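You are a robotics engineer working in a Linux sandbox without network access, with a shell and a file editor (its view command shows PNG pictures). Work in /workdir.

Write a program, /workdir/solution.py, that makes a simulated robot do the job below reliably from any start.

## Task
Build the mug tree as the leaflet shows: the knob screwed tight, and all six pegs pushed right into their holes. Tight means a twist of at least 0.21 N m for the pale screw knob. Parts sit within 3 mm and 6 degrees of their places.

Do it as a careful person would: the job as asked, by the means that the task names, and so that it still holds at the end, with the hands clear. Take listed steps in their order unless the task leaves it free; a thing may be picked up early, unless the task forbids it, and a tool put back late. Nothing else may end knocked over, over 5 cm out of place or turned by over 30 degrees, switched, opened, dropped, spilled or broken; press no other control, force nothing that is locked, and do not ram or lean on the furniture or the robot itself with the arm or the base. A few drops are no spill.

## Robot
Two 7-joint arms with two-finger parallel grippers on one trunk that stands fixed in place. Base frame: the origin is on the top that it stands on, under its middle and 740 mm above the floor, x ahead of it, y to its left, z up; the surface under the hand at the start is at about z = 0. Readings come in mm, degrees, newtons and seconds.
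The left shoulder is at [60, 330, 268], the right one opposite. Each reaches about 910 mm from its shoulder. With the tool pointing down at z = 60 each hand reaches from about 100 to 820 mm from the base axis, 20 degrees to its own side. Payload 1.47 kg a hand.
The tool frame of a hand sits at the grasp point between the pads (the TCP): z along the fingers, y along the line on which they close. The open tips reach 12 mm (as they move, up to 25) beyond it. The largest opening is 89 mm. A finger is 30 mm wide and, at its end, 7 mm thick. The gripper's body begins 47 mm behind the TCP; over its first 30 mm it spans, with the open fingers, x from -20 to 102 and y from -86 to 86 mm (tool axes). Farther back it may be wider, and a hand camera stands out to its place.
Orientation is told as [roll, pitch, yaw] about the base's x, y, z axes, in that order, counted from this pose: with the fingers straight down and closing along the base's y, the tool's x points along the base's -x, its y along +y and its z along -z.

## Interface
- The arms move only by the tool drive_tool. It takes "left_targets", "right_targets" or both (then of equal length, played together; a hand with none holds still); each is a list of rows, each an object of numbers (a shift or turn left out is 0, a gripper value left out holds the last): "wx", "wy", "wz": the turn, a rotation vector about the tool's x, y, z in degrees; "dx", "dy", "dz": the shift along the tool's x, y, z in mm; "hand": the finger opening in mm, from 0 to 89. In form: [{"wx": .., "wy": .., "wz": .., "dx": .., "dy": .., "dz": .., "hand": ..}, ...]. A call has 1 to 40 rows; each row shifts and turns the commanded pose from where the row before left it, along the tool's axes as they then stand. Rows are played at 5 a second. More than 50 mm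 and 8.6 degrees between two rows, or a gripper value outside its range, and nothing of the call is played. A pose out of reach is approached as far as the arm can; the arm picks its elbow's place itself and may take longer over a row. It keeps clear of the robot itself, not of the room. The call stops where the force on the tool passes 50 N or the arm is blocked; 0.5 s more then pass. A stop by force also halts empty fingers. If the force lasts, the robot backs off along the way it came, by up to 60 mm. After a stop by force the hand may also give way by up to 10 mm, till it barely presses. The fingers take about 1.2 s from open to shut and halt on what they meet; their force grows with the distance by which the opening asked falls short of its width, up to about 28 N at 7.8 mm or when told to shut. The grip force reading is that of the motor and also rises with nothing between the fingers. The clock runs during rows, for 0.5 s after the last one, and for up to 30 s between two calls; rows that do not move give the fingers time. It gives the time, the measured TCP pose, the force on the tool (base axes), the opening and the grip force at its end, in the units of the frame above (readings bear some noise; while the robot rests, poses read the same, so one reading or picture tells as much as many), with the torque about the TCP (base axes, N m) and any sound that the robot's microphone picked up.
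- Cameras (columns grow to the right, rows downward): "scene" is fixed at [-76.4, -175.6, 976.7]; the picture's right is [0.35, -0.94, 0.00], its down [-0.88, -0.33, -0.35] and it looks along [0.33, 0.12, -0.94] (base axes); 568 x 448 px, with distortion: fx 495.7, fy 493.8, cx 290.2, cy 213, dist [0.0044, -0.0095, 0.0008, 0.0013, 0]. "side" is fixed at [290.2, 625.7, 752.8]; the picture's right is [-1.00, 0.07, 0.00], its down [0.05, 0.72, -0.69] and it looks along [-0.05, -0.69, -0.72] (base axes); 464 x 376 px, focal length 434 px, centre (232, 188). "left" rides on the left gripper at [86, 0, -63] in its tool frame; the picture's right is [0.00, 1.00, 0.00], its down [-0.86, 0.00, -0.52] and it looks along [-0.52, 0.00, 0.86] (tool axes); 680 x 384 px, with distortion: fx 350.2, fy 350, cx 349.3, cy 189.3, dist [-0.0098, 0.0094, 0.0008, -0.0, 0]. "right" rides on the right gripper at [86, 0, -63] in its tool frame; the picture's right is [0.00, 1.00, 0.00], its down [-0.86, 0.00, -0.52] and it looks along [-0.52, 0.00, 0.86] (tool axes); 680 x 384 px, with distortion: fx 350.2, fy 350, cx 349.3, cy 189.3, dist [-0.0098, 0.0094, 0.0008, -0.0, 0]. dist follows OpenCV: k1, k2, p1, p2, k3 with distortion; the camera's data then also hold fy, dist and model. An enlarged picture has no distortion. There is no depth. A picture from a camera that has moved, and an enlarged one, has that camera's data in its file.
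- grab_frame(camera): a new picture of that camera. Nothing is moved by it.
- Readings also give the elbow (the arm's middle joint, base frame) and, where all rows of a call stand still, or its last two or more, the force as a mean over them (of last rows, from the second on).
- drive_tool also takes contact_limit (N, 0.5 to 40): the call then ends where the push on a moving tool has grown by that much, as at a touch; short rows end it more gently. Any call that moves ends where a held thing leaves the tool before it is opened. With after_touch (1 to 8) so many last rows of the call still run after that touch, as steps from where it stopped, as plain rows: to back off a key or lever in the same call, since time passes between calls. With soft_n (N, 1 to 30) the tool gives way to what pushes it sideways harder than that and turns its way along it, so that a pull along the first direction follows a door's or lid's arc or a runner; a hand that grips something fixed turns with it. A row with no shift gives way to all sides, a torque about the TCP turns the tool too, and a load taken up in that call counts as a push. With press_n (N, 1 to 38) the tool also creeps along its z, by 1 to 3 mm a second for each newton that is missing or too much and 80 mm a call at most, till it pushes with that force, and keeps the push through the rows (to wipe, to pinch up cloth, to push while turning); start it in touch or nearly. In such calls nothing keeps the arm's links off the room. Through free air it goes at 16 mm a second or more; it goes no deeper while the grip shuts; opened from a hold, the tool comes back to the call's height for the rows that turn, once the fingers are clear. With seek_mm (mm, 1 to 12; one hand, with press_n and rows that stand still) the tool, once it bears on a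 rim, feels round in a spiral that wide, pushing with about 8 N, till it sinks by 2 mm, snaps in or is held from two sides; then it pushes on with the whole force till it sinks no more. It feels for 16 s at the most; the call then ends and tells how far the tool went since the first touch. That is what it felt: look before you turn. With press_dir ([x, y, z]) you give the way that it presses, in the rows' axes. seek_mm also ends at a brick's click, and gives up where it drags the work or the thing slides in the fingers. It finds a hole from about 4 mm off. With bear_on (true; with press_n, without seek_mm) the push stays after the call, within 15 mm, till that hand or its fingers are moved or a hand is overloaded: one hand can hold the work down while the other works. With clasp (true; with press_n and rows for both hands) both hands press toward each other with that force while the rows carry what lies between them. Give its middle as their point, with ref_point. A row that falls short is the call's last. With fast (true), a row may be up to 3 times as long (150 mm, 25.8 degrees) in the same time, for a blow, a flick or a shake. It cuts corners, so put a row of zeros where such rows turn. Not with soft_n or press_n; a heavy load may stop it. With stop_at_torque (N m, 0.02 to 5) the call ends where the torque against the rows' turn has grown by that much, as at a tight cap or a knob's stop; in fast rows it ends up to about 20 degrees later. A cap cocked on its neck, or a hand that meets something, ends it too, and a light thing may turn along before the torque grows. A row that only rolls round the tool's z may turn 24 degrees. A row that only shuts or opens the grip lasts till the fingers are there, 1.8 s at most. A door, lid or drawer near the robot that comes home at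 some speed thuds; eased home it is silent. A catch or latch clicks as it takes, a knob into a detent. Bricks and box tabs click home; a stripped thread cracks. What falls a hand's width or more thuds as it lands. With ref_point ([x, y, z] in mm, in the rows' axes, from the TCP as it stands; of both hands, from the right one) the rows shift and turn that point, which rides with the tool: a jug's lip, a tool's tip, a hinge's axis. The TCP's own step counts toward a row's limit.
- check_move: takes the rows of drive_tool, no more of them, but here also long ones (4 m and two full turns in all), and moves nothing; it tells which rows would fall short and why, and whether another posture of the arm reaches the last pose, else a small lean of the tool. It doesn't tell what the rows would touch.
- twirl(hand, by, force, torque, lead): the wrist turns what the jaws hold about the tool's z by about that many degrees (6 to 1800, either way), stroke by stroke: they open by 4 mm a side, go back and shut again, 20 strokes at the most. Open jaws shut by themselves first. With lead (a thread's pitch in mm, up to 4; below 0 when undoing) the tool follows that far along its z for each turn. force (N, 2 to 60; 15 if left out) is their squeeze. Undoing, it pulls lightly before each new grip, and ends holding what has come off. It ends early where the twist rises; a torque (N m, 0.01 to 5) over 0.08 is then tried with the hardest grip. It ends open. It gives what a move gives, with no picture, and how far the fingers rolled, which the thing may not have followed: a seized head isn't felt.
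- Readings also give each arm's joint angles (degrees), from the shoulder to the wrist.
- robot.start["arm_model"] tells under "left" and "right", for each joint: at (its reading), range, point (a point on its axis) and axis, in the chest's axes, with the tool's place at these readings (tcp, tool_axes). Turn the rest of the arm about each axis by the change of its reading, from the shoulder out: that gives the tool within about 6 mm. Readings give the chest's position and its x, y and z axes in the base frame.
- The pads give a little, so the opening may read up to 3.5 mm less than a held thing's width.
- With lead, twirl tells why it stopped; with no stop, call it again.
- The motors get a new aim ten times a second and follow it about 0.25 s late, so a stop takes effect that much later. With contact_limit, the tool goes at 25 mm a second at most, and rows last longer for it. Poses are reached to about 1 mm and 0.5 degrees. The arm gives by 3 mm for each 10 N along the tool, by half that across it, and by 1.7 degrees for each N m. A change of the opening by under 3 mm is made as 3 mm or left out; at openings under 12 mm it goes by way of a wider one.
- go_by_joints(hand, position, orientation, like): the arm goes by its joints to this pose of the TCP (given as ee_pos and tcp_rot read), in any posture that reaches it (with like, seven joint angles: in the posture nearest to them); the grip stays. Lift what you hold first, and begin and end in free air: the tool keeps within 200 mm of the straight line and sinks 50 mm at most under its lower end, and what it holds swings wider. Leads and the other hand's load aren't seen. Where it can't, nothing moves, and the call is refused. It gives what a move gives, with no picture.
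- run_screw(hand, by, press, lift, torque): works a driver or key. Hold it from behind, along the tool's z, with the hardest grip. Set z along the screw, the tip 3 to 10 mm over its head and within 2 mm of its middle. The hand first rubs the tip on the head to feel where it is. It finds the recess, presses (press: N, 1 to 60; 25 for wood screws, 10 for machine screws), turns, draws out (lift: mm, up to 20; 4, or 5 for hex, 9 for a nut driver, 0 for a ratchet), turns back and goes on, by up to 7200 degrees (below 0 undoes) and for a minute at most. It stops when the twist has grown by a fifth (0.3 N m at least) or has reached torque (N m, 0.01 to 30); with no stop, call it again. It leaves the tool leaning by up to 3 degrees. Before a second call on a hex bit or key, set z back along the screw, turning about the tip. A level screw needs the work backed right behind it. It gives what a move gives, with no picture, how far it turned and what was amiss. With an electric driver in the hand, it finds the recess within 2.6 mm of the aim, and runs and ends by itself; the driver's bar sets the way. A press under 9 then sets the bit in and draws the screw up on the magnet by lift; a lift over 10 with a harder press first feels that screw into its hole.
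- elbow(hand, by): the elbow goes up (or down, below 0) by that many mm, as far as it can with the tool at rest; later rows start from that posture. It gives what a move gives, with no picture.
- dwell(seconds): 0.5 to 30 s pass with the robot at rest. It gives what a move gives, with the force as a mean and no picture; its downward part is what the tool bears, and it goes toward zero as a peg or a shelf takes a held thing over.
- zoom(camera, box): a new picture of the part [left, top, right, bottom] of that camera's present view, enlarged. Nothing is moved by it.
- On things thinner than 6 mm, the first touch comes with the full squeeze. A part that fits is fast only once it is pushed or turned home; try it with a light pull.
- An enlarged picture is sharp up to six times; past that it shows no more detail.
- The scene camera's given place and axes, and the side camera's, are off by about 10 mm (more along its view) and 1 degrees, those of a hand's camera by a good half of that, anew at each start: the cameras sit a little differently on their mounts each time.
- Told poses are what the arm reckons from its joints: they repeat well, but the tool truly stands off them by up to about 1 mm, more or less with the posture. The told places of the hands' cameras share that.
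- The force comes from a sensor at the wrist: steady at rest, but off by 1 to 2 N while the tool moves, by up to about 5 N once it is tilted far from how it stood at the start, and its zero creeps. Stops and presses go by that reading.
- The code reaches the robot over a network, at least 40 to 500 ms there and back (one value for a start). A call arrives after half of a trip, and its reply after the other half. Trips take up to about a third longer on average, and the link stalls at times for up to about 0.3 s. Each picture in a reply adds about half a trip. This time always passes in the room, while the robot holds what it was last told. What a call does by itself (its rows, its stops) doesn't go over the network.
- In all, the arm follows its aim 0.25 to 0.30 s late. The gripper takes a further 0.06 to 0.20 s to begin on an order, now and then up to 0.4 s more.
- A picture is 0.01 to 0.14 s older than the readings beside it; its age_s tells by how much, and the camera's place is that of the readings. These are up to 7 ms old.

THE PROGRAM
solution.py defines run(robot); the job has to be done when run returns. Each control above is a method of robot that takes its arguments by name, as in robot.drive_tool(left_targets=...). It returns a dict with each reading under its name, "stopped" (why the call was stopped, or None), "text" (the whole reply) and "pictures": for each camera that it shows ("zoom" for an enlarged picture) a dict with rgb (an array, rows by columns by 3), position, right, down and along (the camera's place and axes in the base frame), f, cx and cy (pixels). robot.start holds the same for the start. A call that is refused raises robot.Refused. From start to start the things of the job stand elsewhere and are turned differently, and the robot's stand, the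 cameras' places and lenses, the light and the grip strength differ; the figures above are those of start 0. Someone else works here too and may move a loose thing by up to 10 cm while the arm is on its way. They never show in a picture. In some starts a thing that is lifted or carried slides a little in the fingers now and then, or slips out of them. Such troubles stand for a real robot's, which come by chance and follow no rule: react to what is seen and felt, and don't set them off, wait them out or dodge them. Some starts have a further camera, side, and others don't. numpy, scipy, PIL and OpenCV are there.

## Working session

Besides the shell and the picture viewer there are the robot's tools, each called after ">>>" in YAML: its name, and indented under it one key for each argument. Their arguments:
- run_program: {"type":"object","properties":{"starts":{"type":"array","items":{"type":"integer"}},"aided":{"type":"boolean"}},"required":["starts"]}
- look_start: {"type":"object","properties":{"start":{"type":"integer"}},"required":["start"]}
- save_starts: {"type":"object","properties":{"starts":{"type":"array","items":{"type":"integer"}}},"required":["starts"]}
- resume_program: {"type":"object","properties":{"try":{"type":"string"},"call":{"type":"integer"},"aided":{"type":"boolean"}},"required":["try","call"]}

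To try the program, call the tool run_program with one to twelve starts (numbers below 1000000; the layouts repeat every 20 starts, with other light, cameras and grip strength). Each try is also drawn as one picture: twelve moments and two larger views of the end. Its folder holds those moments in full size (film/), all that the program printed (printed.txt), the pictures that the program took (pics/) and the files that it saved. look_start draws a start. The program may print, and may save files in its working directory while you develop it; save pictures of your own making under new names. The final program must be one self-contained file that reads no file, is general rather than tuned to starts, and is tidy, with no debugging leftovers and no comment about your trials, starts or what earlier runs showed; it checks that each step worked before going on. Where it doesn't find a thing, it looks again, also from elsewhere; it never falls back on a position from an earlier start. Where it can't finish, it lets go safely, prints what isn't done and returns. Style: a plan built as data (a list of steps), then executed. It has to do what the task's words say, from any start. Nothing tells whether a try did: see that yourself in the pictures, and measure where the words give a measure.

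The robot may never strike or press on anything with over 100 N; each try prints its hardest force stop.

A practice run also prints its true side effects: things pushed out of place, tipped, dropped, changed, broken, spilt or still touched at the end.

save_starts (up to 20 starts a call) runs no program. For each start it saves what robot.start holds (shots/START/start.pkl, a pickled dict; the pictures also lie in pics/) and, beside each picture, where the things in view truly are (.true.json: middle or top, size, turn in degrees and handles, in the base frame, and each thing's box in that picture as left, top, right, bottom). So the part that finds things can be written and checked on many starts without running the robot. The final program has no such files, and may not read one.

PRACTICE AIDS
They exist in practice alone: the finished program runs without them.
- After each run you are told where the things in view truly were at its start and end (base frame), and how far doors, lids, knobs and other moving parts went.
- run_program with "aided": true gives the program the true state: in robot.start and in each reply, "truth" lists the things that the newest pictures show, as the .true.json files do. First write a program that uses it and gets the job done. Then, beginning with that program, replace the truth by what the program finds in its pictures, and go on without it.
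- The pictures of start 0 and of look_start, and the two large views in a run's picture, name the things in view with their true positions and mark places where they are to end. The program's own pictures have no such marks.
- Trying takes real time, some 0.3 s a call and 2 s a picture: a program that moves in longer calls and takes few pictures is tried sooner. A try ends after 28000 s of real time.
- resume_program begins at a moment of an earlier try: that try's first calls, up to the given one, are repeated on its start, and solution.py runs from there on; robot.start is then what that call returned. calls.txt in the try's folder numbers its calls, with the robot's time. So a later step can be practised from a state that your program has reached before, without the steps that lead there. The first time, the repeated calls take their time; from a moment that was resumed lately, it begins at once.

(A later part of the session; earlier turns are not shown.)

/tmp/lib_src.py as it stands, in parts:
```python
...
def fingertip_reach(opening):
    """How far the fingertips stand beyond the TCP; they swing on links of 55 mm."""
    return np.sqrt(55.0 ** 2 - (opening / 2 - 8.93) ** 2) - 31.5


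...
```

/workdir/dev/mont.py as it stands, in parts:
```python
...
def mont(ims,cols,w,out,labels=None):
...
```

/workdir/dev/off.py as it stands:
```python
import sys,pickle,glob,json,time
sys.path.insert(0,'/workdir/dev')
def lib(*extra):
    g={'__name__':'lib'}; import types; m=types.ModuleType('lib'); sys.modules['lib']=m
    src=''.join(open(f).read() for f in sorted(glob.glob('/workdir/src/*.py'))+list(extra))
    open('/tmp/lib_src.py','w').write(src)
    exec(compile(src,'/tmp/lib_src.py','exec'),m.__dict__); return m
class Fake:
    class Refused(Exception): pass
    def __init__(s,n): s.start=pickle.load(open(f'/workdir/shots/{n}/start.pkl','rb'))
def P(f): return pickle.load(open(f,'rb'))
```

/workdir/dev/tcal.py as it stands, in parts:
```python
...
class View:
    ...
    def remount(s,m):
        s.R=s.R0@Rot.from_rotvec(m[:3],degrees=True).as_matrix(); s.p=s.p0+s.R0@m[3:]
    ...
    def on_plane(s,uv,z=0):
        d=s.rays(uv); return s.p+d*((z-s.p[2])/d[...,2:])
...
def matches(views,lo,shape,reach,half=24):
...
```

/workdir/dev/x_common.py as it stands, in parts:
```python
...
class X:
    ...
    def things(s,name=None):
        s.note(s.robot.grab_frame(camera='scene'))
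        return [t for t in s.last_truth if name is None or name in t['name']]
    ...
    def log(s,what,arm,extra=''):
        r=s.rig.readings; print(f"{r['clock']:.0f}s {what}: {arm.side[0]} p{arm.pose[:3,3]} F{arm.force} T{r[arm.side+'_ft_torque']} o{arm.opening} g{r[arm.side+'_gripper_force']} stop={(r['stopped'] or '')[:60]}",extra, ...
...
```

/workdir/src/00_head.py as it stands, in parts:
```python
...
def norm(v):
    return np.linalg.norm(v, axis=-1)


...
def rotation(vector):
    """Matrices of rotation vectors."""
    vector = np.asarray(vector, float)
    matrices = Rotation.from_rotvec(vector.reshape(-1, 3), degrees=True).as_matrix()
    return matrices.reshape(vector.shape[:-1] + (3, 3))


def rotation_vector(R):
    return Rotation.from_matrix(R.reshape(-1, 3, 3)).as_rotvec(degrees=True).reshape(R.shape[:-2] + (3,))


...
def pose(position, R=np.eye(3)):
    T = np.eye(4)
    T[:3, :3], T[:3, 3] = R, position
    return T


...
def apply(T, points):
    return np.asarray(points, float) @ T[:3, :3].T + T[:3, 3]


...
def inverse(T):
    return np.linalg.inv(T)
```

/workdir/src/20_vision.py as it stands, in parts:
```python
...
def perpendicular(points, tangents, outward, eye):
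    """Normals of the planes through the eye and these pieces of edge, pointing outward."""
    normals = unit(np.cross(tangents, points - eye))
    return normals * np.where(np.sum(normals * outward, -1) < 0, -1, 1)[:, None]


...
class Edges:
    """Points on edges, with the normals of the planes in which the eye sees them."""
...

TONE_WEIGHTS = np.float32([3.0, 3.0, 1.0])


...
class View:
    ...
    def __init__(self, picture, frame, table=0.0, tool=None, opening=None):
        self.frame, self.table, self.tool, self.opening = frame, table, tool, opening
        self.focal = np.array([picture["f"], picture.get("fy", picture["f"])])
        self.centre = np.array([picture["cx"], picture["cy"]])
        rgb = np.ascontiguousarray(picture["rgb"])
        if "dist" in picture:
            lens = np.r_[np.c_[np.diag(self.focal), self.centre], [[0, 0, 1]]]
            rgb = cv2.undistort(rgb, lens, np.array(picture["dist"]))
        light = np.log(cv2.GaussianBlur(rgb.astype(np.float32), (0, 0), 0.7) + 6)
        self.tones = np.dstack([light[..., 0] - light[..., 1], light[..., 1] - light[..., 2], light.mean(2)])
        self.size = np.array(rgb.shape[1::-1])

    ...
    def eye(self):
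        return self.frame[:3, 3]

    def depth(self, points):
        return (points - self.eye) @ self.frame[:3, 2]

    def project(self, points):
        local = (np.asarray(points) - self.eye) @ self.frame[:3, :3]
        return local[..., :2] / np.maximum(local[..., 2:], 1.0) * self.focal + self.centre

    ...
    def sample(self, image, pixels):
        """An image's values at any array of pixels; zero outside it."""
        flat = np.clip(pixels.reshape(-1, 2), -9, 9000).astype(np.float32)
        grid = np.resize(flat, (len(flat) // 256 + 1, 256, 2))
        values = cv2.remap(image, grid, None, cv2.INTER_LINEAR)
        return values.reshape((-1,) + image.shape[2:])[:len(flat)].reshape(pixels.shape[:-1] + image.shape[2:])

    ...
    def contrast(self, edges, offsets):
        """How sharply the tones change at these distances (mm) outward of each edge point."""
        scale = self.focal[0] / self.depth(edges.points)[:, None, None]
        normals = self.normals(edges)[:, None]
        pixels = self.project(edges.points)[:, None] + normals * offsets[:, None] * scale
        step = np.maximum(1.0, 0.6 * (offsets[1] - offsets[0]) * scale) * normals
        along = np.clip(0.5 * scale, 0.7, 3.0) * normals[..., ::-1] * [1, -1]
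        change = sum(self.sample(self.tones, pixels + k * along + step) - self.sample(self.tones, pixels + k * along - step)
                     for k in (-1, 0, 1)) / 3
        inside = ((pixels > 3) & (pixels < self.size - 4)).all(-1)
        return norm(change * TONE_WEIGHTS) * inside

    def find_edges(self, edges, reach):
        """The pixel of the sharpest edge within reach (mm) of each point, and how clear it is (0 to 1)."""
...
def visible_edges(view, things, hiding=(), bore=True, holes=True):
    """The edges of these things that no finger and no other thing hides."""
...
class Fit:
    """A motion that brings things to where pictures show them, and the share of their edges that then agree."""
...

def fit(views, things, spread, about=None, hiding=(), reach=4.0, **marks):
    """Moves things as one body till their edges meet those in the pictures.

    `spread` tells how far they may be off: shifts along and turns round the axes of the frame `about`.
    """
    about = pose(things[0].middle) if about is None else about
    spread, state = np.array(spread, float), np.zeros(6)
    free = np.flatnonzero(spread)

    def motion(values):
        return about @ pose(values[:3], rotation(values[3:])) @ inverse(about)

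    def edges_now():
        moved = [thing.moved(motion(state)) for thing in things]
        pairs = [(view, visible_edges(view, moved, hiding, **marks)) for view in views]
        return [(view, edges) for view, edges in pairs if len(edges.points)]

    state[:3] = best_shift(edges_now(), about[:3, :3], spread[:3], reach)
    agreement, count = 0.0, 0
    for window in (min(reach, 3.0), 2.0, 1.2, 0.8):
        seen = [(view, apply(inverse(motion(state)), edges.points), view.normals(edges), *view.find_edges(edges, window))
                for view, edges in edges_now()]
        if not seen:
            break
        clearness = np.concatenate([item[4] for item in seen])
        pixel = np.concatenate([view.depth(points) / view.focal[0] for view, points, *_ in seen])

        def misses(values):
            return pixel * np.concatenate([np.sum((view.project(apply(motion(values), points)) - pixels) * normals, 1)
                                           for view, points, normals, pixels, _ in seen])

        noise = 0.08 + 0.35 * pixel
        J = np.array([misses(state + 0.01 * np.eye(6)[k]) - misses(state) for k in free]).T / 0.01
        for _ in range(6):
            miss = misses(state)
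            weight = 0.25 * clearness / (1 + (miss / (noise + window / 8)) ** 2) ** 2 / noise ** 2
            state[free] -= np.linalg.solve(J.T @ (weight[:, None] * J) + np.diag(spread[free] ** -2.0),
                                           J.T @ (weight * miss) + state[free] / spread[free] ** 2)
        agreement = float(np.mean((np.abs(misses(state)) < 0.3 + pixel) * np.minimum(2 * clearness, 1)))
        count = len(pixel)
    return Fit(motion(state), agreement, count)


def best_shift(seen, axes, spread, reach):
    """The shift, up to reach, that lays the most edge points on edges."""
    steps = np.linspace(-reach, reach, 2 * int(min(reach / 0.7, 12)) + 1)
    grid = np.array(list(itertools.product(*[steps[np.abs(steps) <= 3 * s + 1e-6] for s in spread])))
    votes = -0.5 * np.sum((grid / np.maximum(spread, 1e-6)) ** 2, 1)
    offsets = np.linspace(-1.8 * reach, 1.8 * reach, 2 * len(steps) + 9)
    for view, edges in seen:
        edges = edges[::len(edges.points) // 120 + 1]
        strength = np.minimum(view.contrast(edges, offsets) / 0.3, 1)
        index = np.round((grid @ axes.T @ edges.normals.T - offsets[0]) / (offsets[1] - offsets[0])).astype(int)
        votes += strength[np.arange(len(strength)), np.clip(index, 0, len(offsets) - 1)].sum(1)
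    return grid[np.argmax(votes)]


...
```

```bash
cd /workdir && cat dev/x_common.py dev/x4.py dev/x5.py dev/x6.py; ls runs/010_start20 runs/006_start1 runs/007_start1 runs/011_start1 runs/012_start1
```

```text
import pickle, time
np.set_printoptions(suppress=True,linewidth=200,precision=1)
ARM1={'left': {'at': [49.02, -16.5, -11.21, 121.31, -3.3, 74.91, -140.89], 'range': [[-175.0, 175.0], [-116.0, 118.0], [-175.0, 175.0], [-3.0, 181.0], [-175.0, 175.0], [-95.0, 178.0], [-175.0, 175.0]], 'point': [[60.0, 330.0, 0.0], [60.0, 330.0, 0.0], [5.4, 392.8, 281.0], [45.5, 362.2, 295.6], [320.5, 144.3, 281.2], [320.5, 144.3, 281.2], [379.5, 96.4, 184.2]], 'axis': [[0.0, 0.0, -1.0], [0.7549, 0.6558, 0.0], [0.1863, -0.2144, -0.9588], [0.6183, 0.784, -0.0552], [-0.7492, 0.6091, 0.2603], [0.6309, 0.7759, 0.0003], [-0.0003, -0.0002, 1.0]], 'slides': [False, False, False, False, False, False, False], 'tcp': [379.6, 96.4, 34.4], 'tool_axes': [[-1.0, 0.0001, -0.0003], [0.0001, 1.0, 0.0002], [0.0003, 0.0002, -1.0]]}, 'right': {'at': [73.41, -44.05, -42.98, 129.26, -28.38, 86.44, -138.58], 'range': [[-175.0, 175.0], [-116.0, 118.0], [-175.0, 175.0], [-3.0, 181.0], [-175.0, 175.0], [-95.0, 178.0], [-175.0, 175.0]], 'point': [[60.0, -330.0, 0.0], [60.0, -330.0, 0.0], [1.8, -525.2, 210.6], [44.0, -509.0, 237.3], [327.6, -307.4, 284.5], [327.6, -307.4, 284.5], [384.7, -257.0, 187.6]], 'axis': [[0.0, 0.0, 1.0], [-0.9584, 0.2855, 0.0], [-0.1985, -0.6664, 0.7187], [-0.5613, 0.6784, 0.474], [0.7477, 0.6612, -0.0609], [-0.6625, 0.7491, -0.0004], [0.0011, 0.0004, -1.0]], 'slides': [False, False, False, False, False, False, False], 'tcp': [384.8, -256.9, 37.8], 'tool_axes': [[-1.0, -0.0012, -0.0011], [-0.0012, 1.0, 0.0004], [0.0011, 0.0004, -1.0]]}}
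class Load:
    def __init__(s,b): s.b=np.array(b,float)
    def balls(s): return s.b
class X:
    def __init__(s,robot):
        robot.start.setdefault('arm_model',ARM1)
        s.rig=Rig(robot); s.L,s.R=s.rig.arms; s.robot=robot; s.t0=time.time(); s.truth={}; s.note(robot.start)
    def note(s,r):
        if r.get('truth'): s.last_truth=r['truth']
    def things(s,name=None):
        s.note(s.robot.grab_frame(camera='scene'))
        return [t for t in s.last_truth if name is None or name in t['name']]
    def show(s,*names):
        T=s.things(); print('   TRUE',[(t['name'].split()[-1],*map(int,t['centre']),int(t['yaw']),t['tilt']) for t in T if any(n in t['name'] for n in names)])
    def shot(s,arm,name,P=None,size=80):
        cam=arm if isinstance(arm,str) else arm.side
        if P is None: r=s.robot.grab_frame(camera=cam)
        else:
            if isinstance(arm,str): p=s.robot.grab_frame(camera=cam)['pictures'][cam]; C=pose(p['position'],np.c_[p['right'],p['down'],p['along']]); f,c,(H,W)=p['f'],[p['cx'],p['cy']],p['rgb'].shape[:2]
            else: C=arm.pose@pose(CAMERA_PLACE,CAMERA_AXES); f,c,H,W=350,[349,189],384,680
            v=apply(inverse(C),P); uv=v[:2]/v[2]*f+c; hh=max(H/12,f*size/v[2]/2)
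            box=[max(0,uv[0]-hh*W/H),max(0,uv[1]-hh),min(W,uv[0]+hh*W/H),min(H,uv[1]+hh)]
            if box[2]-box[0]<10 or box[3]-box[1]<10: print('skip',name); return
            r=s.robot.zoom(camera=cam,box=[int(v) for v in box])
        pic=list(r['pictures'].values())[0]; pic['state']={k:v for k,v in s.rig.readings.items() if k.startswith(('left_','right_'))}; pic['truth']=r.get('truth'); pic['cam']=cam
        pickle.dump(pic,open(name+'.pkl','wb'))
    def log(s,what,arm,extra=''):
        r=s.rig.readings; print(f"{r['clock']:.0f}s {what}: {arm.side[0]} p{arm.pose[:3,3]} F{arm.force} T{r[arm.side+'_ft_torque']} o{arm.opening} g{r[arm.side+'_gripper_force']} stop={(r['stopped'] or '')[:60]}",extra,[l for l in r['text'].split('\n') if not l.startswith(('left_','right_','chest','clock','left joints','right joints','stopped'))] or '')
    def obstacles(s,T,arm,skip=()):
        o=Obstacles(list(TRUNK),[tuple(b) for b in s.rig.other(arm).balls()])
        for t in T:
            c=t['centre']; n=t['name']
            if any(norm(np.array(c[:2])-k[:2])<5 for k in skip): continue
            if 'leaflet' in n: o.leaflet=pose([c[0],c[1],0],rotation(UP*(t['yaw']+90)))@pose([-96.5,0,0])
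            elif 'foot' in n: o.cylinders+=[(c[0],c[1],80,0,22),(c[0],c[1],24,0,98),(c[0],c[1],4,0,281)]
            elif 'block' in n: o.cylinders+=[(*(np.array(c)+k*26*heading(t['yaw']))[:2],65,0,28) for k in(-1,1)]
            else: o.cylinders.append((c[0],c[1],t['size'][0]/2 if not t['tilt'] else 24,*t['foot_top_z']))
        return o
    def go(s,arm,T,mans,skip=(),opening=None,costs=None):
        t=time.time(); R=Planner(arm,s.obstacles(T,arm),opening,arm.load).routes(mans,s.obstacles(T,arm,skip),costs)
        print('  routes',len(R),'%.1fs'%(time.time()-t),[(r.choice,round(r.cost,1)) for r in R[:3]])
        for r in R[:5]:
            if arm.can_follow(np.concatenate([r.path,r.work])): break
            print('  refused',r.choice)
        arm.follow(resample(arm.aim,r.path),opening); s.log('arrived',arm,arm.joints); return mans[r.choice]
def run(robot):
    x=X(robot); L,R=x.L,x.R; print(time.time()%10000)
    pickle.dump(dict(robot.start),open('start.pkl','wb'))
    for i,(a,b,o) in enumerate([((310,340,90,-15),(310,140,90,-15),89),((310,120,90,-15),(310,360,90,-15),89),((400,230,165,-15),(400,230,165,-15),30)]):
        paths=[]
        for arm,s,(px,py,yaw,lean) in ((L,1,a),(R,-1,b)):
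            up=shifted(arm.aim,UP*max(0,360-arm.aim[2,3]))
            paths.append(resample(arm.aim,np.concatenate([up[None],arc(up,pose([px,s*py,410],attitude(s*yaw,lean)),arm.linkage.shoulder,False,20)])))
        st=x.rig.follow_together(paths,o); print(st,L.pose[:3,3],R.pose[:3,3],L.joints.round(),R.joints.round()) if st or i==2 else 0
        x.shot(L,f'sv{i}L'); x.shot(R,f'sv{i}R')
    print(time.time()%10000)
def tz(arm): return arm.reading('ft_torque')[2]
def run(robot):
    x=X(robot); L,R=x.L,x.R
    def rows(n,a): return [dict(wz=a)]*n
    R.call('drive_tool',right_targets=[dict(hand=42)]+rows(12,-23))
    for k in range(9):
        r=R.call('drive_tool',right_targets=[dict(hand=0)]+rows(13,23.9),press_n=12,stop_at_torque=0.12); x.log('turn',R,R.joints[6]); x.show('foot','knob','hub')
        if r['stopped']: break
        R.call('drive_tool',right_targets=[dict(hand=42,dz=0),dict(dz=-1.5)]+rows(13,-23.9))
    if R.joints[6]>90: R.call('drive_tool',right_targets=[dict(hand=42),dict(dz=-1.5)]+rows(6,-23.9)+[dict(hand=0)])
    for k in range(3):
        r=R.call('drive_tool',right_targets=rows(4,2)+[dict(dz=0)]*2,press_n=18); x.log('tight',R,R.joints[6]); x.show('foot','knob','hub')
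        if abs(tz(R))>0.3: break
    R.set_fingers(45); R.move(backed(R.aim,60)); x.log('free',R)
    T=x.things(); foot=[t for t in T if 'foot' in t['name']][0]['centre']; f=np.array([*foot[:2],0.])
    x.go(R,T,[[pose([330,-330,330],attitude(-130))]*2])
    tip=fingertip_reach(31)
    G=[pose_with([0,0,tip],f+UP*282,attitude(yaw,0)) for yaw in range(60,150,15)]
    m=x.go(L,T,[[backed(g,60),g] for g in G],[f],50); L.move(m[1],contact_limit=6); L.set_fingers(0); x.log('hold',L)
    L.call('drive_tool',left_targets=[dict(dz=0)]*2,press_n=12,bear_on=True); x.log('press',L); x.shot(L,'holding'); x.show('foot','hub')
    T=x.things(); pegs=[t for t in T if 'mug peg' in t['name']]; t=pegs[0]; c=np.array([*t['centre'][:2],0.]); tip=fingertip_reach(17)
    G=[pose_with([0,0,tip],c+UP*54,attitude(yaw,0)) for yaw in range(0,360,15)]
    m=x.go(R,T,[[backed(g,75),g] for g in G],[c],32); x.shot(R,'peg_hover')
    R.move(m[1],contact_limit=5); x.log('down',R); R.set_fingers(0); x.log('shut',R); x.shot(R,'peg_grip')
    inhand=inverse(R.pose)@pose(c+UP*8); R.move(shifted(R.aim,UP*40),step=10,contact_limit=15); x.log('lifted',R); R.move(shifted(R.aim,UP*80)); x.shot(R,'peg_held'); x.shot(R,'peg_heldz',apply(R.pose@inhand,UP*20),60)
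    print([u for u in x.things('mug peg') if u['centre'][2]>60],(R.pose@inhand)[:3,3])
    R.load=Load([(*apply(inhand,UP*z),8) for z in(8,24,40)]); T=[u for u in T if u is not t]
    hub=min([t for t in T if 'hub' in t['name']],key=lambda t:t['centre'][2]); f=np.r_[L.pose[:2,3],0]
    M=[];A=[]
    for az in hub['yaw']+np.array([0,120,240]):
        a=heading(az,40); mouth=f+heading(az)*29+UP*128.5
        for roll in (-135,-90,90,135,180):
            Rr=attitude(az+180,50)@rotation(UP*(roll+180))
            M.append([pose_with(inhand[:3,3],mouth+a*d,Rr) for d in (30,-20)]); A.append((az,roll,a,mouth))
    m=x.go(R,T,M,[f],costs=[0 if abs(a[1])==90 else 3 for a in A]); az,roll,a,mouth=[u for u,v in zip(A,M) if v is m][0]; print(az,roll)
    R.move(shifted(m[0],-a*15)); x.log('pre',R); x.shot(R,'ins_pre'); x.shot(R,'ins_prez',mouth,75); x.shot(L,'ins_preL',mouth,120)
    dep=lambda: ((mouth-(R.pose@inhand)[:3,3])@a).round(1)
    R.move(m[1],step=2,contact_limit=5); x.log('touch',R,dep()); x.shot(R,'ins_touchz',mouth,75)
    for lim in (8,8,8,8):
        st=R.move(shifted(R.aim,-a*12),step=2,contact_limit=lim); x.log('push',R,(dep(),(R.force@a).round(1),L.force))
        if R.force@a>30: break
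    x.shot(R,'ins_endz',mouth,75); print([u for u in x.things() if u['centre'][2]>60 and 'leaf' not in u['name']])
def tz(arm): return arm.reading('ft_torque')[2]
def run(robot):
    print('t',time.strftime('%T'))
    x=X(robot); L,R=x.L,x.R
    def rows(n,a,lead=0): return [dict(wz=a,dz=lead*a/360)]*n
    def peg(): return [(u['centre'],u['foot_top_z'],u['tilt']) for u in x.things('mug peg') if u['centre'][2]>60]
    a=-R.pose[:3,2]; p0=R.pose[:3,3]; dep=lambda:round(float((p0-R.pose[:3,3])@a),1)
    for n in (10,16,24,38):
        R.call('drive_tool',right_targets=[dict(dz=0)]*5,press_n=n); x.log(f'press{n}',R,(dep(),L.pose[:3,3],L.force)); print(peg())
    x.shot(R,'pushed',apply(R.pose,[0,0,35]),90)
    R.set_fingers(32); x.shot(L,'pushedL',apply(R.pose,[0,0,35]),120); R.move(backed(R.aim,65)); R.set_fingers(0); x.shot(R,'pre_tap')
    R.move(backed(R.aim,-40),contact_limit=4); x.log('touch',R,dep())
    for n in (20,38):
        R.call('drive_tool',right_targets=[dict(dz=0)]*4,press_n=n); x.log(f'tap{n}',R,(dep(),L.pose[:3,3],L.force)); print(peg())
    R.move(backed(R.aim,60)); x.shot(R,'after_tap',apply(R.pose,[0,0,150]),120); x.show('foot','hub','knob')
    T=x.things(); x.go(R,T,[[pose([330,-330,330],attitude(-130))]*2],opening=32)
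    L.call('drive_tool',left_targets=[dict(hand=42),dict(dz=L.pose[2,3]-309)]+rows(4,-20))
    for k in range(7):
        r=L.call('drive_tool',left_targets=[dict(hand=0)]+rows(13,23.9,1.25),stop_at_torque=0.1); x.log('turn',L,L.joints[6]); x.show('foot','knob','hub')
        if r['stopped']: break
        L.call('drive_tool',left_targets=[dict(hand=42)]+rows(13,-23.9))
    if L.joints[6]>0: L.call('drive_tool',left_targets=[dict(hand=42)]+rows(7,-23.9)+[dict(hand=0)])
    L.call('drive_tool',left_targets=[dict(dz=0)]*2,press_n=14); x.log('press',L)
    for k in range(14):
        r=L.call('drive_tool',left_targets=rows(3,4 if abs(tz(L))<.15 else 2)+[dict(dz=0)]*2); x.log('tight',L,L.joints[6]); x.show('foot','knob','hub')
        if abs(tz(L))>0.5: break
    L.call('drive_tool',left_targets=[dict(hand=42),dict(dz=L.pose[2,3]-305)]+rows(int((L.joints[6]+160)/24),-23.9)+[dict(hand=0)]); x.log('regrip',L)
    L.call('drive_tool',left_targets=[dict(dz=-2)]*2+[dict(dz=0)]*2); x.log('lift',L)
    L.call('drive_tool',left_targets=rows(8,15)+[dict(dz=0)]*2); x.log('turned',L); x.show('foot','knob','hub')
    L.call('drive_tool',left_targets=[dict(dz=2)]*4+[dict(dz=0)]*2); x.log('down',L); x.show('foot','knob','hub')
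    print('t',time.strftime('%T'))
runs/006_start1:
calls.txt
film
film.png
hand_scene.pkl
hand_side.pkl
hub1_done.pkl
hub1_held.pkl
hub1_hover.pkl
hub1_hoverz.pkl
hub1_near.pkl
hub1_over.pkl
hub1_overz.pkl
pics
printed.txt
solution.py
spacer_done.pkl
spacer_held.pkl
spacer_hover.pkl
spacer_hoverz.pkl
spacer_near.pkl
spacer_over.pkl
spacer_overz.pkl
sv0L.pkl
sv0R.pkl
sv1L.pkl
sv1R.pkl
sv2L.pkl
sv2R.pkl

runs/007_start1:
calls.txt
collar_done.pkl
collar_held.pkl
collar_hover.pkl
collar_near.pkl
film
film.png
hub2_done.pkl
hub2_held.pkl
hub2_hover.pkl
hub2_near.pkl
knob_held.pkl
knob_hover.pkl
knob_near.pkl
knob_on.pkl
knob_side.pkl
knob_sidew.pkl
pics
printed.txt
solution.py

runs/010_start20:
calls.txt
film
film.png
pics
printed.txt
solution.py
start.pkl
sv0L.pkl
sv0R.pkl
sv1L.pkl
sv1R.pkl
sv2L.pkl
sv2R.pkl

runs/011_start1:
calls.txt
film
film.png
holding.pkl
ins_endz.pkl
ins_pre.pkl
ins_preL.pkl
ins_prez.pkl
ins_touchz.pkl
peg_grip.pkl
peg_held.pkl
peg_heldz.pkl
peg_hover.pkl
pics
printed.txt
solution.py

runs/012_start1:
after_tap.pkl
calls.txt
film
film.png
pics
pre_tap.pkl
printed.txt
pushed.pkl
pushedL.pkl
solution.py
```

View /workdir/dev/layouts.png

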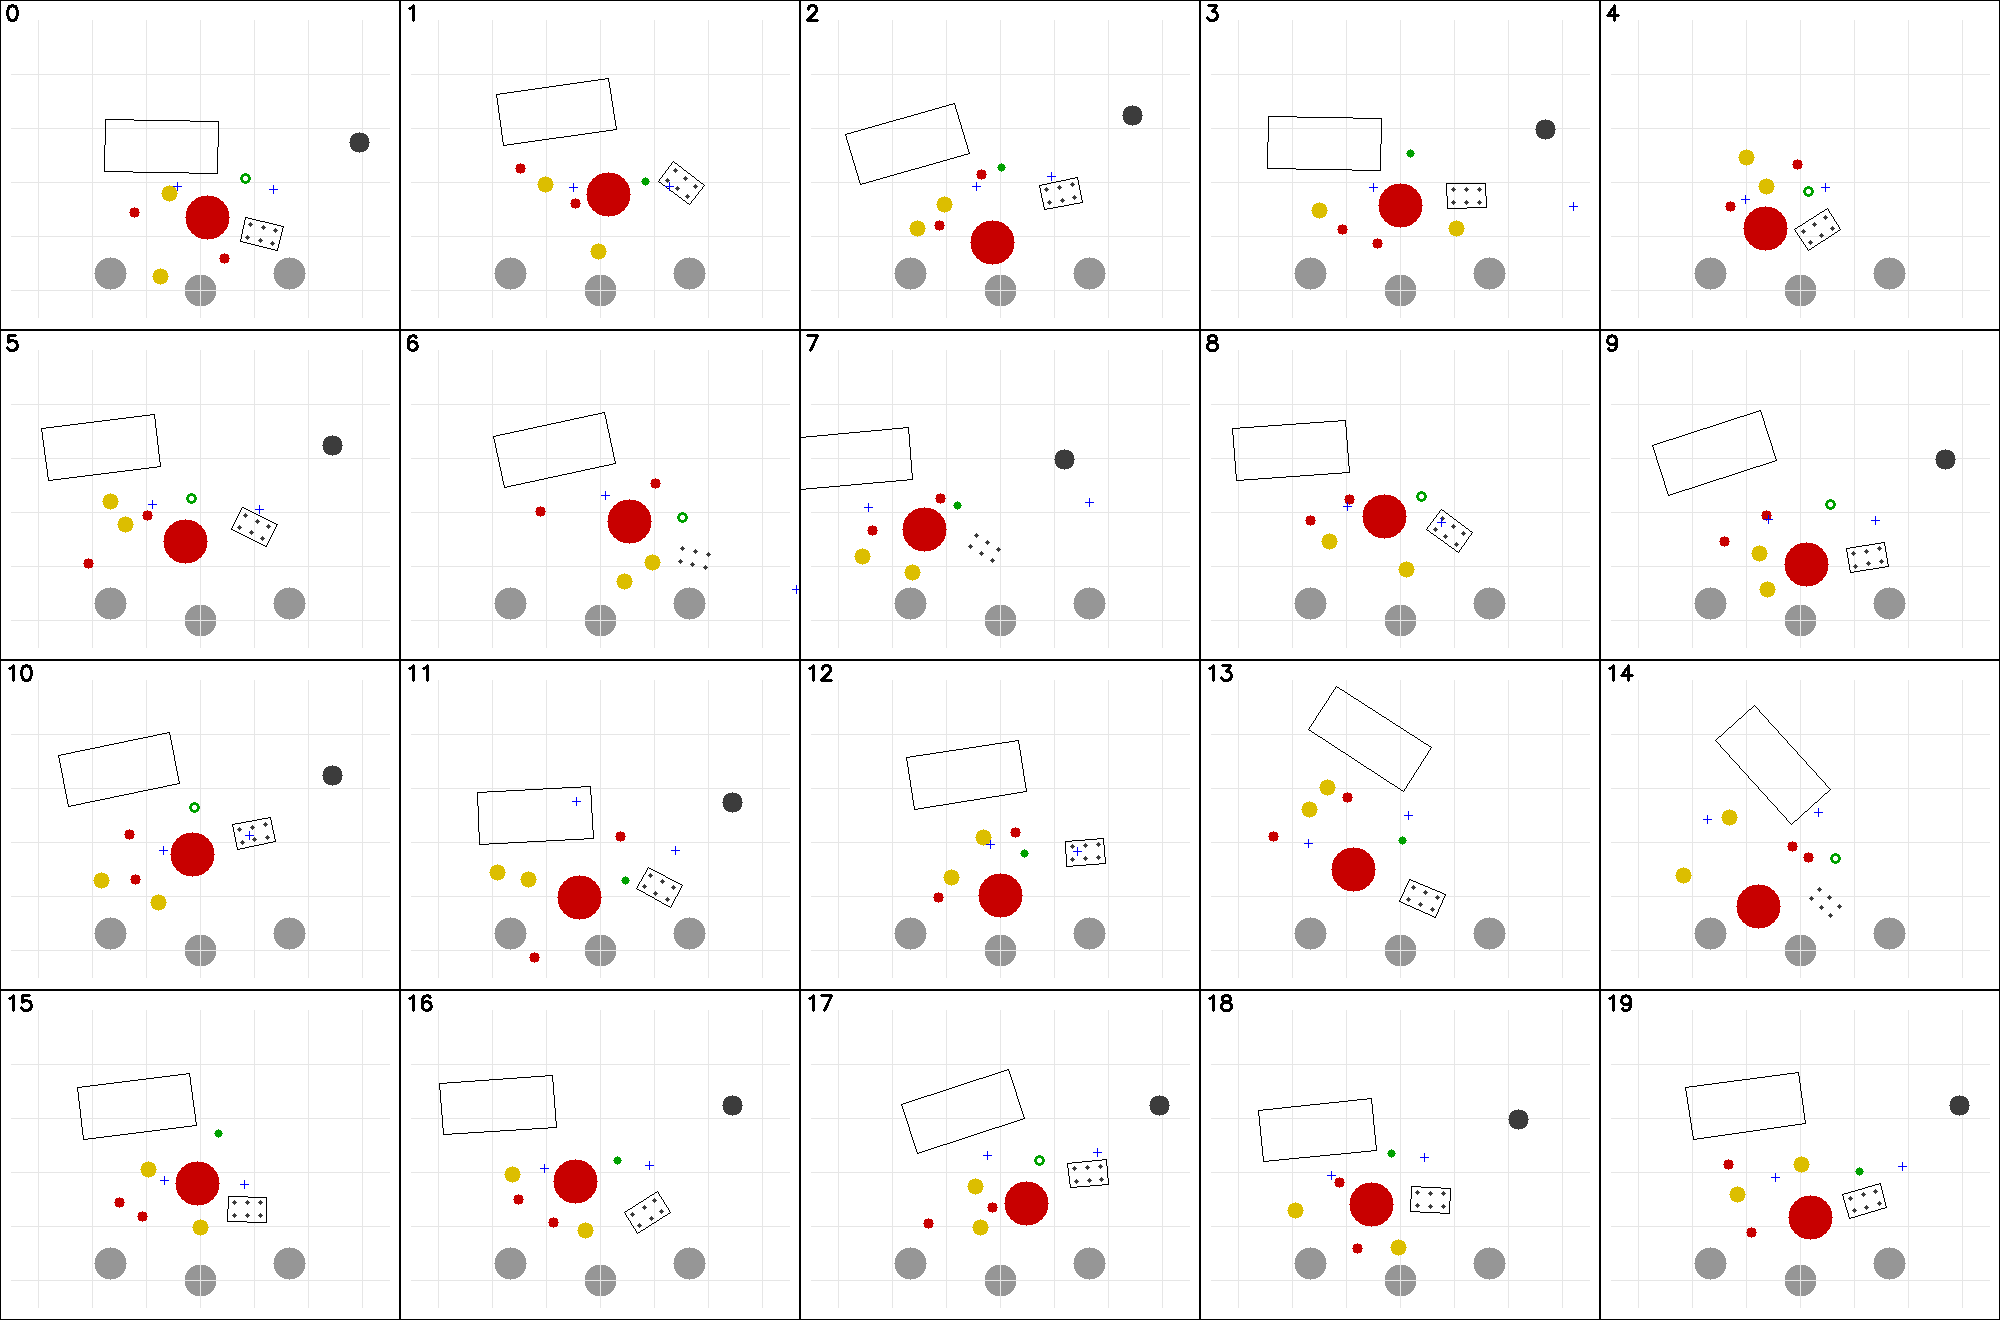

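```bash
cd /workdir && cat > dev/jcal.py <<'EOF'
# joint table + finger calibration over saved surveys, to fix the finger geometry
import sys,os; sys.path.insert(0,'/workdir/dev')
from off import *
L=lib()
import tcal, numpy as np, cv2
from scipy.optimize import least_squares
from scipy.spatial.transform import Rotation
np.set_printoptions(suppress=True,linewidth=200,precision=2)
def tool(s,c): return L.pose(s[c+'_ee_pos'],Rotation.from_euler('xyz',s[c+'_tcp_rot'],degrees=True).as_matrix()@L.FINGERS_DOWN)
NOM=L.pose(L.CAMERA_PLACE,L.CAMERA_AXES)
def load(run,side):
    out=[]
    for k in range(3):
        p=P(f'/workdir/runs/{run}/sv{k}{side[0].upper()}.pkl'); out.append((p,tool(p['state'],side),p['state'][side+'_opening']))
    f=f'/workdir/runs/{run}/start.pkl'
    if os.path.exists(f):
        s=P(f); out.append((s['pictures'][side],tool(s,side),s[side+'_opening']))
    return out
def tview(p,C):
    v=tcal.View(p); v.R0=C[:3,:3]; v.p0=C[:3,3]; v.remount(np.zeros(6)); return v
if __name__=='__main__':
  res={}
  for run in ['010_start20','010_start24','010_start26','010_start31','010_start33','010_start34','006_start1']:
    for side in ('left','right'):
        D=load(run,side); views=[tview(p,T@NOM) for p,T,o in D]; m=np.zeros(6)
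        mid=np.mean([v.on_plane(v.c) for v in views],0); lo=mid[:2]-330
        def tres(x,M):
            for v in views: v.remount(x)
            A=np.zeros((len(M),3)); B=A.copy()
            for k,v in enumerate(views):
                s=M[:,0]==k; A[s]=v.on_plane(M[s,2:4]); s=M[:,1]==k; B[s]=v.on_plane(M[s,4:6])
            return np.einsum('nij,nj->ni',M[:,6:10].reshape(-1,2,2),(A-B)[:,:2]).ravel()
        for reach,scales in ((24,(4,1.5,0.6)),(4,(0.4,))):
            for v in views: v.remount(m)
            M=tcal.matches(views,lo,(660,660),reach)
            if len(M)<8: break
            for sc in scales: m=least_squares(lambda x:np.r_[tres(x,M),x/[5,5,5,50,50,50]],m,loss='cauchy',f_scale=sc).x
        if len(M)<8: print(run,side,'few'); continue
        e=np.linalg.norm(tres(m,M).reshape(-1,2),axis=1); print(run,side,len(M),(e<.8).sum(),m)
        res[run,side]=(m,M)
  pickle.dump(res,open('/tmp/tcal_all.pkl','wb'))
EOF
time python3 dev/jcal.py
```

```text
010_start20 left 459 400 [-0.35 -0.25  0.26 -0.43  4.62 -0.7 ]
010_start20 right 965 862 [ 0.31 -0.35 -0.08  3.41 -1.3   1.82]
010_start24 left 975 884 [ -0.23   0.53   0.06   0.73   6.24 -11.23]
010_start24 right 745 646 [-0.72 -0.43  0.14  2.02  3.81 21.62]
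010_start26 left 681 233 [ 0.57 -0.56  0.52  2.31  2.69 10.61]
010_start26 right 1192 819 [ 0.17 -0.15 -0.27  3.85 -0.78  8.6 ]
010_start31 left 506 386 [ 0.04 -0.12 -0.67  2.33  4.76  0.02]
010_start31 right 1180 710 [-0.02 -0.24 -0.48  0.03 -1.62  2.51]
010_start33 left 967 899 [ 0.22  0.79 -0.24  0.01 -3.6  -2.13]
010_start33 right 815 753 [ 0.31 -0.19  0.4   0.55  1.02  1.08]
010_start34 left 1063 1022 [ 0.41 -0.52 -0.3   5.51  2.18 -3.7 ]
010_start34 right 832 796 [-0.08  0.28  0.08 -5.85  0.88  3.7 ]
006_start1 left 570 538 [-0.18  0.17  0.43  0.07  1.55 -0.72]
006_start1 right 493 454 [ -0.09  -0.28  -0.08 -11.55   4.27  -5.39]
real	0m23.206s
user	0m24.308s
sys	0m1.149s
```

```bash
cd /workdir && cat dev/mont.py && ls runs/003_start0 && python3 - <<'EOF'
import sys; sys.path.insert(0,'dev')
from off import *
from mont import mont
import numpy as np
ims=[]
for n in ('fingz89','fingz50','fingz12','fing89','fing50','fing12'):
    a=P(f'runs/003_start0/{n}.pkl')['rgb'].astype(float)/255
    ims.append((255*a**.5).astype(np.uint8)[:384,:,::-1].copy())
mont(ims,3,660,'dev/m.png')
EOF
```

```text
import sys,pickle,cv2,numpy as np
def load(f):
    if f.endswith('.pkl'): return pickle.load(open(f,'rb'))['rgb'][:,:,::-1].copy()
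    return cv2.imread(f)
def mont(ims,cols,w,out,labels=None):
    h=int(w*ims[0].shape[0]/ims[0].shape[1]); o=[]
    for i,im in enumerate(ims):
        s=min(w/im.shape[1],h/im.shape[0]); r=cv2.resize(im,None,fx=s,fy=s,interpolation=cv2.INTER_AREA)[:h,:w]
        c=np.zeros((h,w,3),np.uint8); c[:r.shape[0],:r.shape[1]]=r
        if labels: cv2.putText(c,labels[i],(4,16),0,0.5,(0,255,255),1)
        o.append(c)
    while len(o)%cols: o.append(o[0]*0)
    cv2.imwrite(out,np.vstack([np.hstack(o[i:i+cols]) for i in range(0,len(o),cols)]))
if __name__=='__main__':
    cols,w=int(sys.argv[1]),int(sys.argv[2]); fs=sys.argv[3:]
    mont([load(f) for f in fs],cols,w,'/workdir/dev/m.png',[f.split('/')[-1][:-4] for f in fs])
cal0.pkl
cal1.pkl
cal2.pkl
cal3.pkl
cal4.pkl
cal5.pkl
cal6.pkl
cal7.pkl
cal8.pkl
cal9.pkl
calls.txt
film
film.png
fing0.pkl
fing12.pkl
fing30.pkl
fing50.pkl
fing70.pkl
fing89.pkl
fingz0.pkl
fingz12.pkl
fingz30.pkl
fingz50.pkl
fingz70.pkl
fingz89.pkl
hand_a.pkl
hand_b.pkl
hand_c.pkl
hand_d.pkl
pics
printed.txt
solution.py
```

View /workdir/dev/m.png

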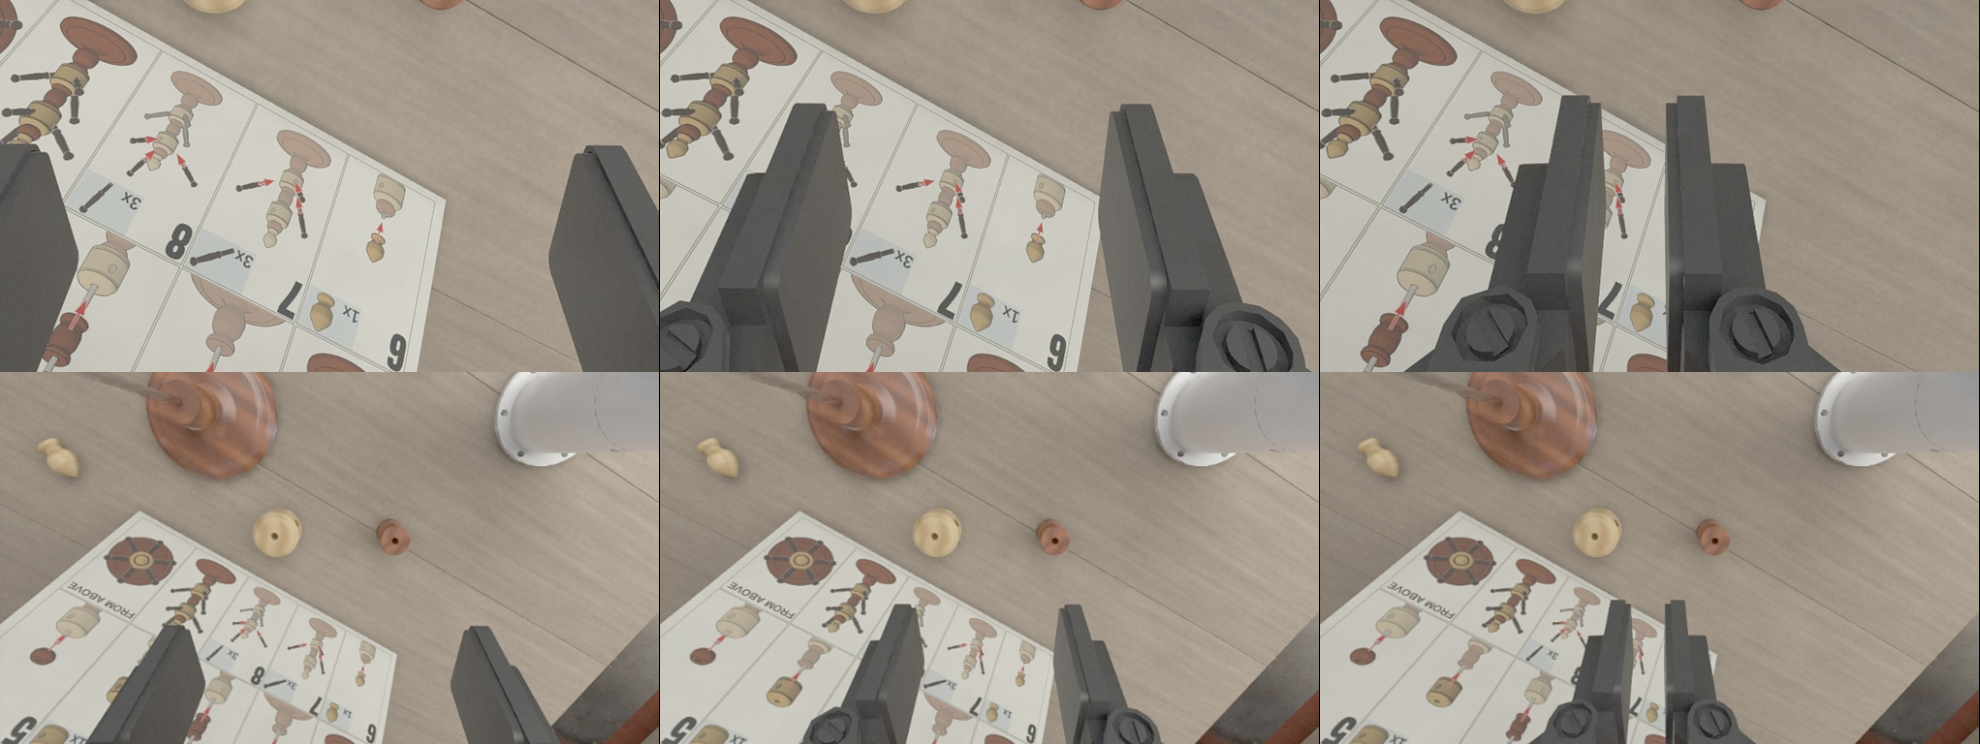

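```bash
cd /workdir && python3 - <<'EOF'
s=open('src/20_vision.py').read()
s=s.replace('''TONE_WEIGHTS = np.float32([3.0, 3.0, 1.0])
''','''TONES = np.float32([[1, -1, 0], [0, 1, -1], [1 / 3, 1 / 3, 1 / 3]]).T
TONE_WEIGHTS = np.float32([3.0, 3.0, 1.0])
''')
s=s.replace('''        light = np.log(cv2.GaussianBlur(rgb.astype(np.float32), (0, 0), 0.7) + 6)
        self.tones = np.dstack([light[..., 0] - light[..., 1], light[..., 1] - light[..., 2], light.mean(2)])
''','''        self.light = cv2.GaussianBlur(rgb.astype(np.float32), (0, 0), 0.7) + 6
        self.tones = np.log(self.light) @ TONES
''')
s=s.replace('''        change = sum(self.sample(self.tones, pixels + k * along + step) - self.sample(self.tones, pixels + k * along - step)
                     for k in (-1, 0, 1)) / 3
        inside = ((pixels > 3) & (pixels < self.size - 4)).all(-1)
        return norm(change * TONE_WEIGHTS) * inside
''','''        outer, inner = (sum(self.sample(self.light, pixels + k * along + side) for k in (-1, 0, 1)) for side in (step, -step))
        level = cv2.blur(outer + inner, (15, 1)) / 2 + 1e-3
        inside = ((pixels > 3) & (pixels < self.size - 4)).all(-1)
        return norm((outer - inner) / level @ TONES * TONE_WEIGHTS) * inside
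''')
a=s.index('def fit(views'); b=s.index('def best_shift')
s=s[:a]+'''def fit(views, things, spread, about=None, hiding=(), reach=4.0, **marks):
    """Moves things as one body till their edges meet those in the pictures.

    `spread` tells how far they may be off: shifts along and turns round the axes of the frame `about`.
    """
    def edges_after(motion):
        moved = [thing.moved(motion) for thing in things]
        pairs = [(view, visible_edges(view, moved, hiding, **marks)) for view in views]
        return [(view, edges) for view, edges in pairs if len(edges.points)]

    about = pose(things[0].middle) if about is None else about
    shift = best_shift(edges_after(np.eye(4)), about[:3, :3], np.array(spread[:3], float), reach)
    return align(edges_after, about, np.array(spread, float), shift, (min(reach, 3.0), 2.0, 1.2, 0.8))


def align(edges_after, about, spread, shift, windows):
    """Seeks each edge within a narrowing window, and each time solves for the motion that meets them best."""
    state, free = np.r_[shift, 0, 0, 0], np.flatnonzero(spread)

    def motion(values):
        return about @ pose(values[:3], rotation(values[3:])) @ inverse(about)

    agreement, count = 0.0, 0
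    for window in windows:
        seen = [(view, apply(inverse(motion(state)), edges.points), view.normals(edges), *view.find_edges(edges, window))
                for view, edges in edges_after(motion(state))]
        if not seen:
            break
        clearness = np.concatenate([item[4] for item in seen])
        pixel = np.concatenate([view.depth(apply(motion(state), points)) / view.focal[0] for view, points, *_ in seen])

        def misses(values):
            return pixel * np.concatenate([np.sum((view.project(apply(motion(values), points)) - pixels) * normals, 1)
                                           for view, points, normals, pixels, _ in seen])

        noise = 0.08 + 0.35 * pixel
        J = np.array([misses(state + 0.01 * np.eye(6)[k]) - misses(state) for k in free]).T / 0.01
        for _ in range(6):
            miss = misses(state)
            weight = 0.25 * clearness / (1 + (miss / (noise + window / 8)) ** 2) ** 2 / noise ** 2
            state[free] -= np.linalg.solve(J.T @ (weight[:, None] * J) + np.diag(spread[free] ** -2.0),
                                           J.T @ (weight * miss) + state[free] / spread[free] ** 2)
        agreement = float(np.mean((np.abs(misses(state)) < 0.3 + pixel) * np.minimum(2 * clearness, 1)))
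        count = len(pixel)
    return Fit(motion(state), agreement, count)


'''+s[b:]
open('src/20_vision.py','w').write(s)
EOF
cat > dev/fcal2.py <<'EOF'
import sys,os; sys.path.insert(0,'/workdir/dev')
from jcal import *
from lib import *
G0=np.array([0,0,14.5,15,7.15,15,0,7,14.15,0,0,0.])
def fedges(o,g=G0):
    h=o/2+g[0]; t=fingertip_reach(o)+g[9]*(89-o)/60; P=[];D=[];I=[]
    for s in (1,-1):
        segs=[((9,h,t+g[1]),(-9,h,t+g[1]),(0,-1,1),10),((-g[2],h,t-7),(-g[2],h,t-34),(-1,-1,0),16),
              ((g[3],h+g[4],t-4),(g[3],h+g[4],t-14),(0,1,0),8),((g[5],h+3.3,t+g[6]),(g[5],h+5.5,t+g[6]),(0,0,1),4),
              ((g[7],h+g[8],t-23),(g[7],h+g[8],t-33),(0,1,0),8)]
        for k,(a,b,n,N) in enumerate(segs):
            if k<2 and o<45: continue
            a,b,n=[np.array(v,float)*[1,s,1] for v in (a,b,n)]
            for f in np.linspace(0,1,N): P.append(a+(b-a)*f); D.append([b-a,n]); I.append(k)
    P,D=np.array(P),np.array(D); return P,D,np.array(I)
def E(o,g,eye):
    P_,D,I=fedges(o,g); return Edges(P_,perpendicular(P_,D[:,0],D[:,1],eye))
if __name__=='__main__':
    T=P('/tmp/tcal_all.pkl'); data=[]; ims=[]
    for (run,side),(m,M) in T.items():
        D=load(run,side); F=[(View(p,NOM),o) for p,_,o in D]
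        # coarse
        grid=np.array(list(itertools.product(np.arange(-18,18.1,1.2),np.arange(-18,18.1,1.2),np.arange(-30,30.1,2.5))))@NOM[:3,:3].T
        votes=0;t0=time.time()
        for v,o in F[1:3]:
            e=E(o,G0,v.eye)[::2]; px=v.project(e.points+grid[:,None]); n=v.normals(e)*3; b=np.ascontiguousarray(v.tones[...,2])
            votes+=np.clip(v.sample(b,px+n)-v.sample(b,px-n),-.5,.5).sum(1)
        sh=grid[np.argmax(votes)]@NOM[:3,:3]
        r=align(lambda M_:[(v,E(o,G0,apply(inverse(M_),v.eye)).moved(M_)) for v,o in F],NOM,np.array([6,6,12,.4,.4,.4]),sh,(2,1.2,.8,.6))
        Mt=inverse(NOM)@inverse(r.motion)@NOM; mf=np.r_[rotation_vector(Mt[:3,:3]),Mt[:3,3]]
        print(run,side,round(r.agreement,2),mf,m,'%.1f'%(time.time()-t0))
        data.append((run,side,mf,m,M))
    pickle.dump(data,open('/tmp/fcal_all.pkl','wb'))
EOF
python3 dev/fcal2.py
```

```text
010_start20 left 0.87 [ 0.06  0.02  0.09 -0.84  5.79 -1.02] [-0.35 -0.25  0.26 -0.43  4.62 -0.7 ] 0.2
010_start20 right 0.69 [ 0.29 -0.26 -0.01  2.12  0.1   0.53] [ 0.31 -0.35 -0.08  3.41 -1.3   1.82] 0.2
010_start24 left 0.92 [ -0.07   0.29   0.14   1.3    5.93 -11.23] [ -0.23   0.53   0.06   0.73   6.24 -11.23] 0.1
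010_start24 right 0.55 [-0.2  -0.29  0.11  1.32  6.12 20.9 ] [-0.72 -0.43  0.14  2.02  3.81 21.62] 0.1
010_start26 left 0.66 [ 0.18 -0.17  0.07  1.98  2.24  8.37] [ 0.57 -0.56  0.52  2.31  2.69 10.61] 0.1
010_start26 right 0.63 [ 0.2  -0.15 -0.33  3.79  0.7   7.39] [ 0.17 -0.15 -0.27  3.85 -0.78  8.6 ] 0.1
010_start31 left 0.81 [ 0.22  0.24  0.05 -2.36  4.62 -0.1 ] [ 0.04 -0.12 -0.67  2.33  4.76  0.02] 0.1
010_start31 right 0.7 [ 0.1  -0.18 -0.32 -1.55 -1.12 -0.7 ] [-0.02 -0.24 -0.48  0.03 -1.62  2.51] 0.1
010_start33 left 0.66 [ 0.19  0.65 -0.15  0.03 -2.86 -1.24] [ 0.22  0.79 -0.24  0.01 -3.6  -2.13] 0.1
010_start33 right 0.72 [ 0.26 -0.18  0.26  0.92  1.75  2.5 ] [ 0.31 -0.19  0.4   0.55  1.02  1.08] 0.1
010_start34 left 0.8 [ 0.37 -0.35 -0.24  4.58  2.36 -3.58] [ 0.41 -0.52 -0.3   5.51  2.18 -3.7 ] 0.1
010_start34 right 0.68 [ 0.1   0.23 -0.06 -6.45  1.25  4.27] [-0.08  0.28  0.08 -5.85  0.88  3.7 ] 0.1
006_start1 left 0.77 [ 0.04  0.26  0.39 -0.29  2.71 -1.05] [-0.18  0.17  0.43  0.07  1.55 -0.72] 0.1
006_start1 right 0.85 [  0.25  -0.12   0.02 -11.54   4.76  -4.82] [ -0.09  -0.28  -0.08 -11.55   4.27  -5.39] 0.2
```

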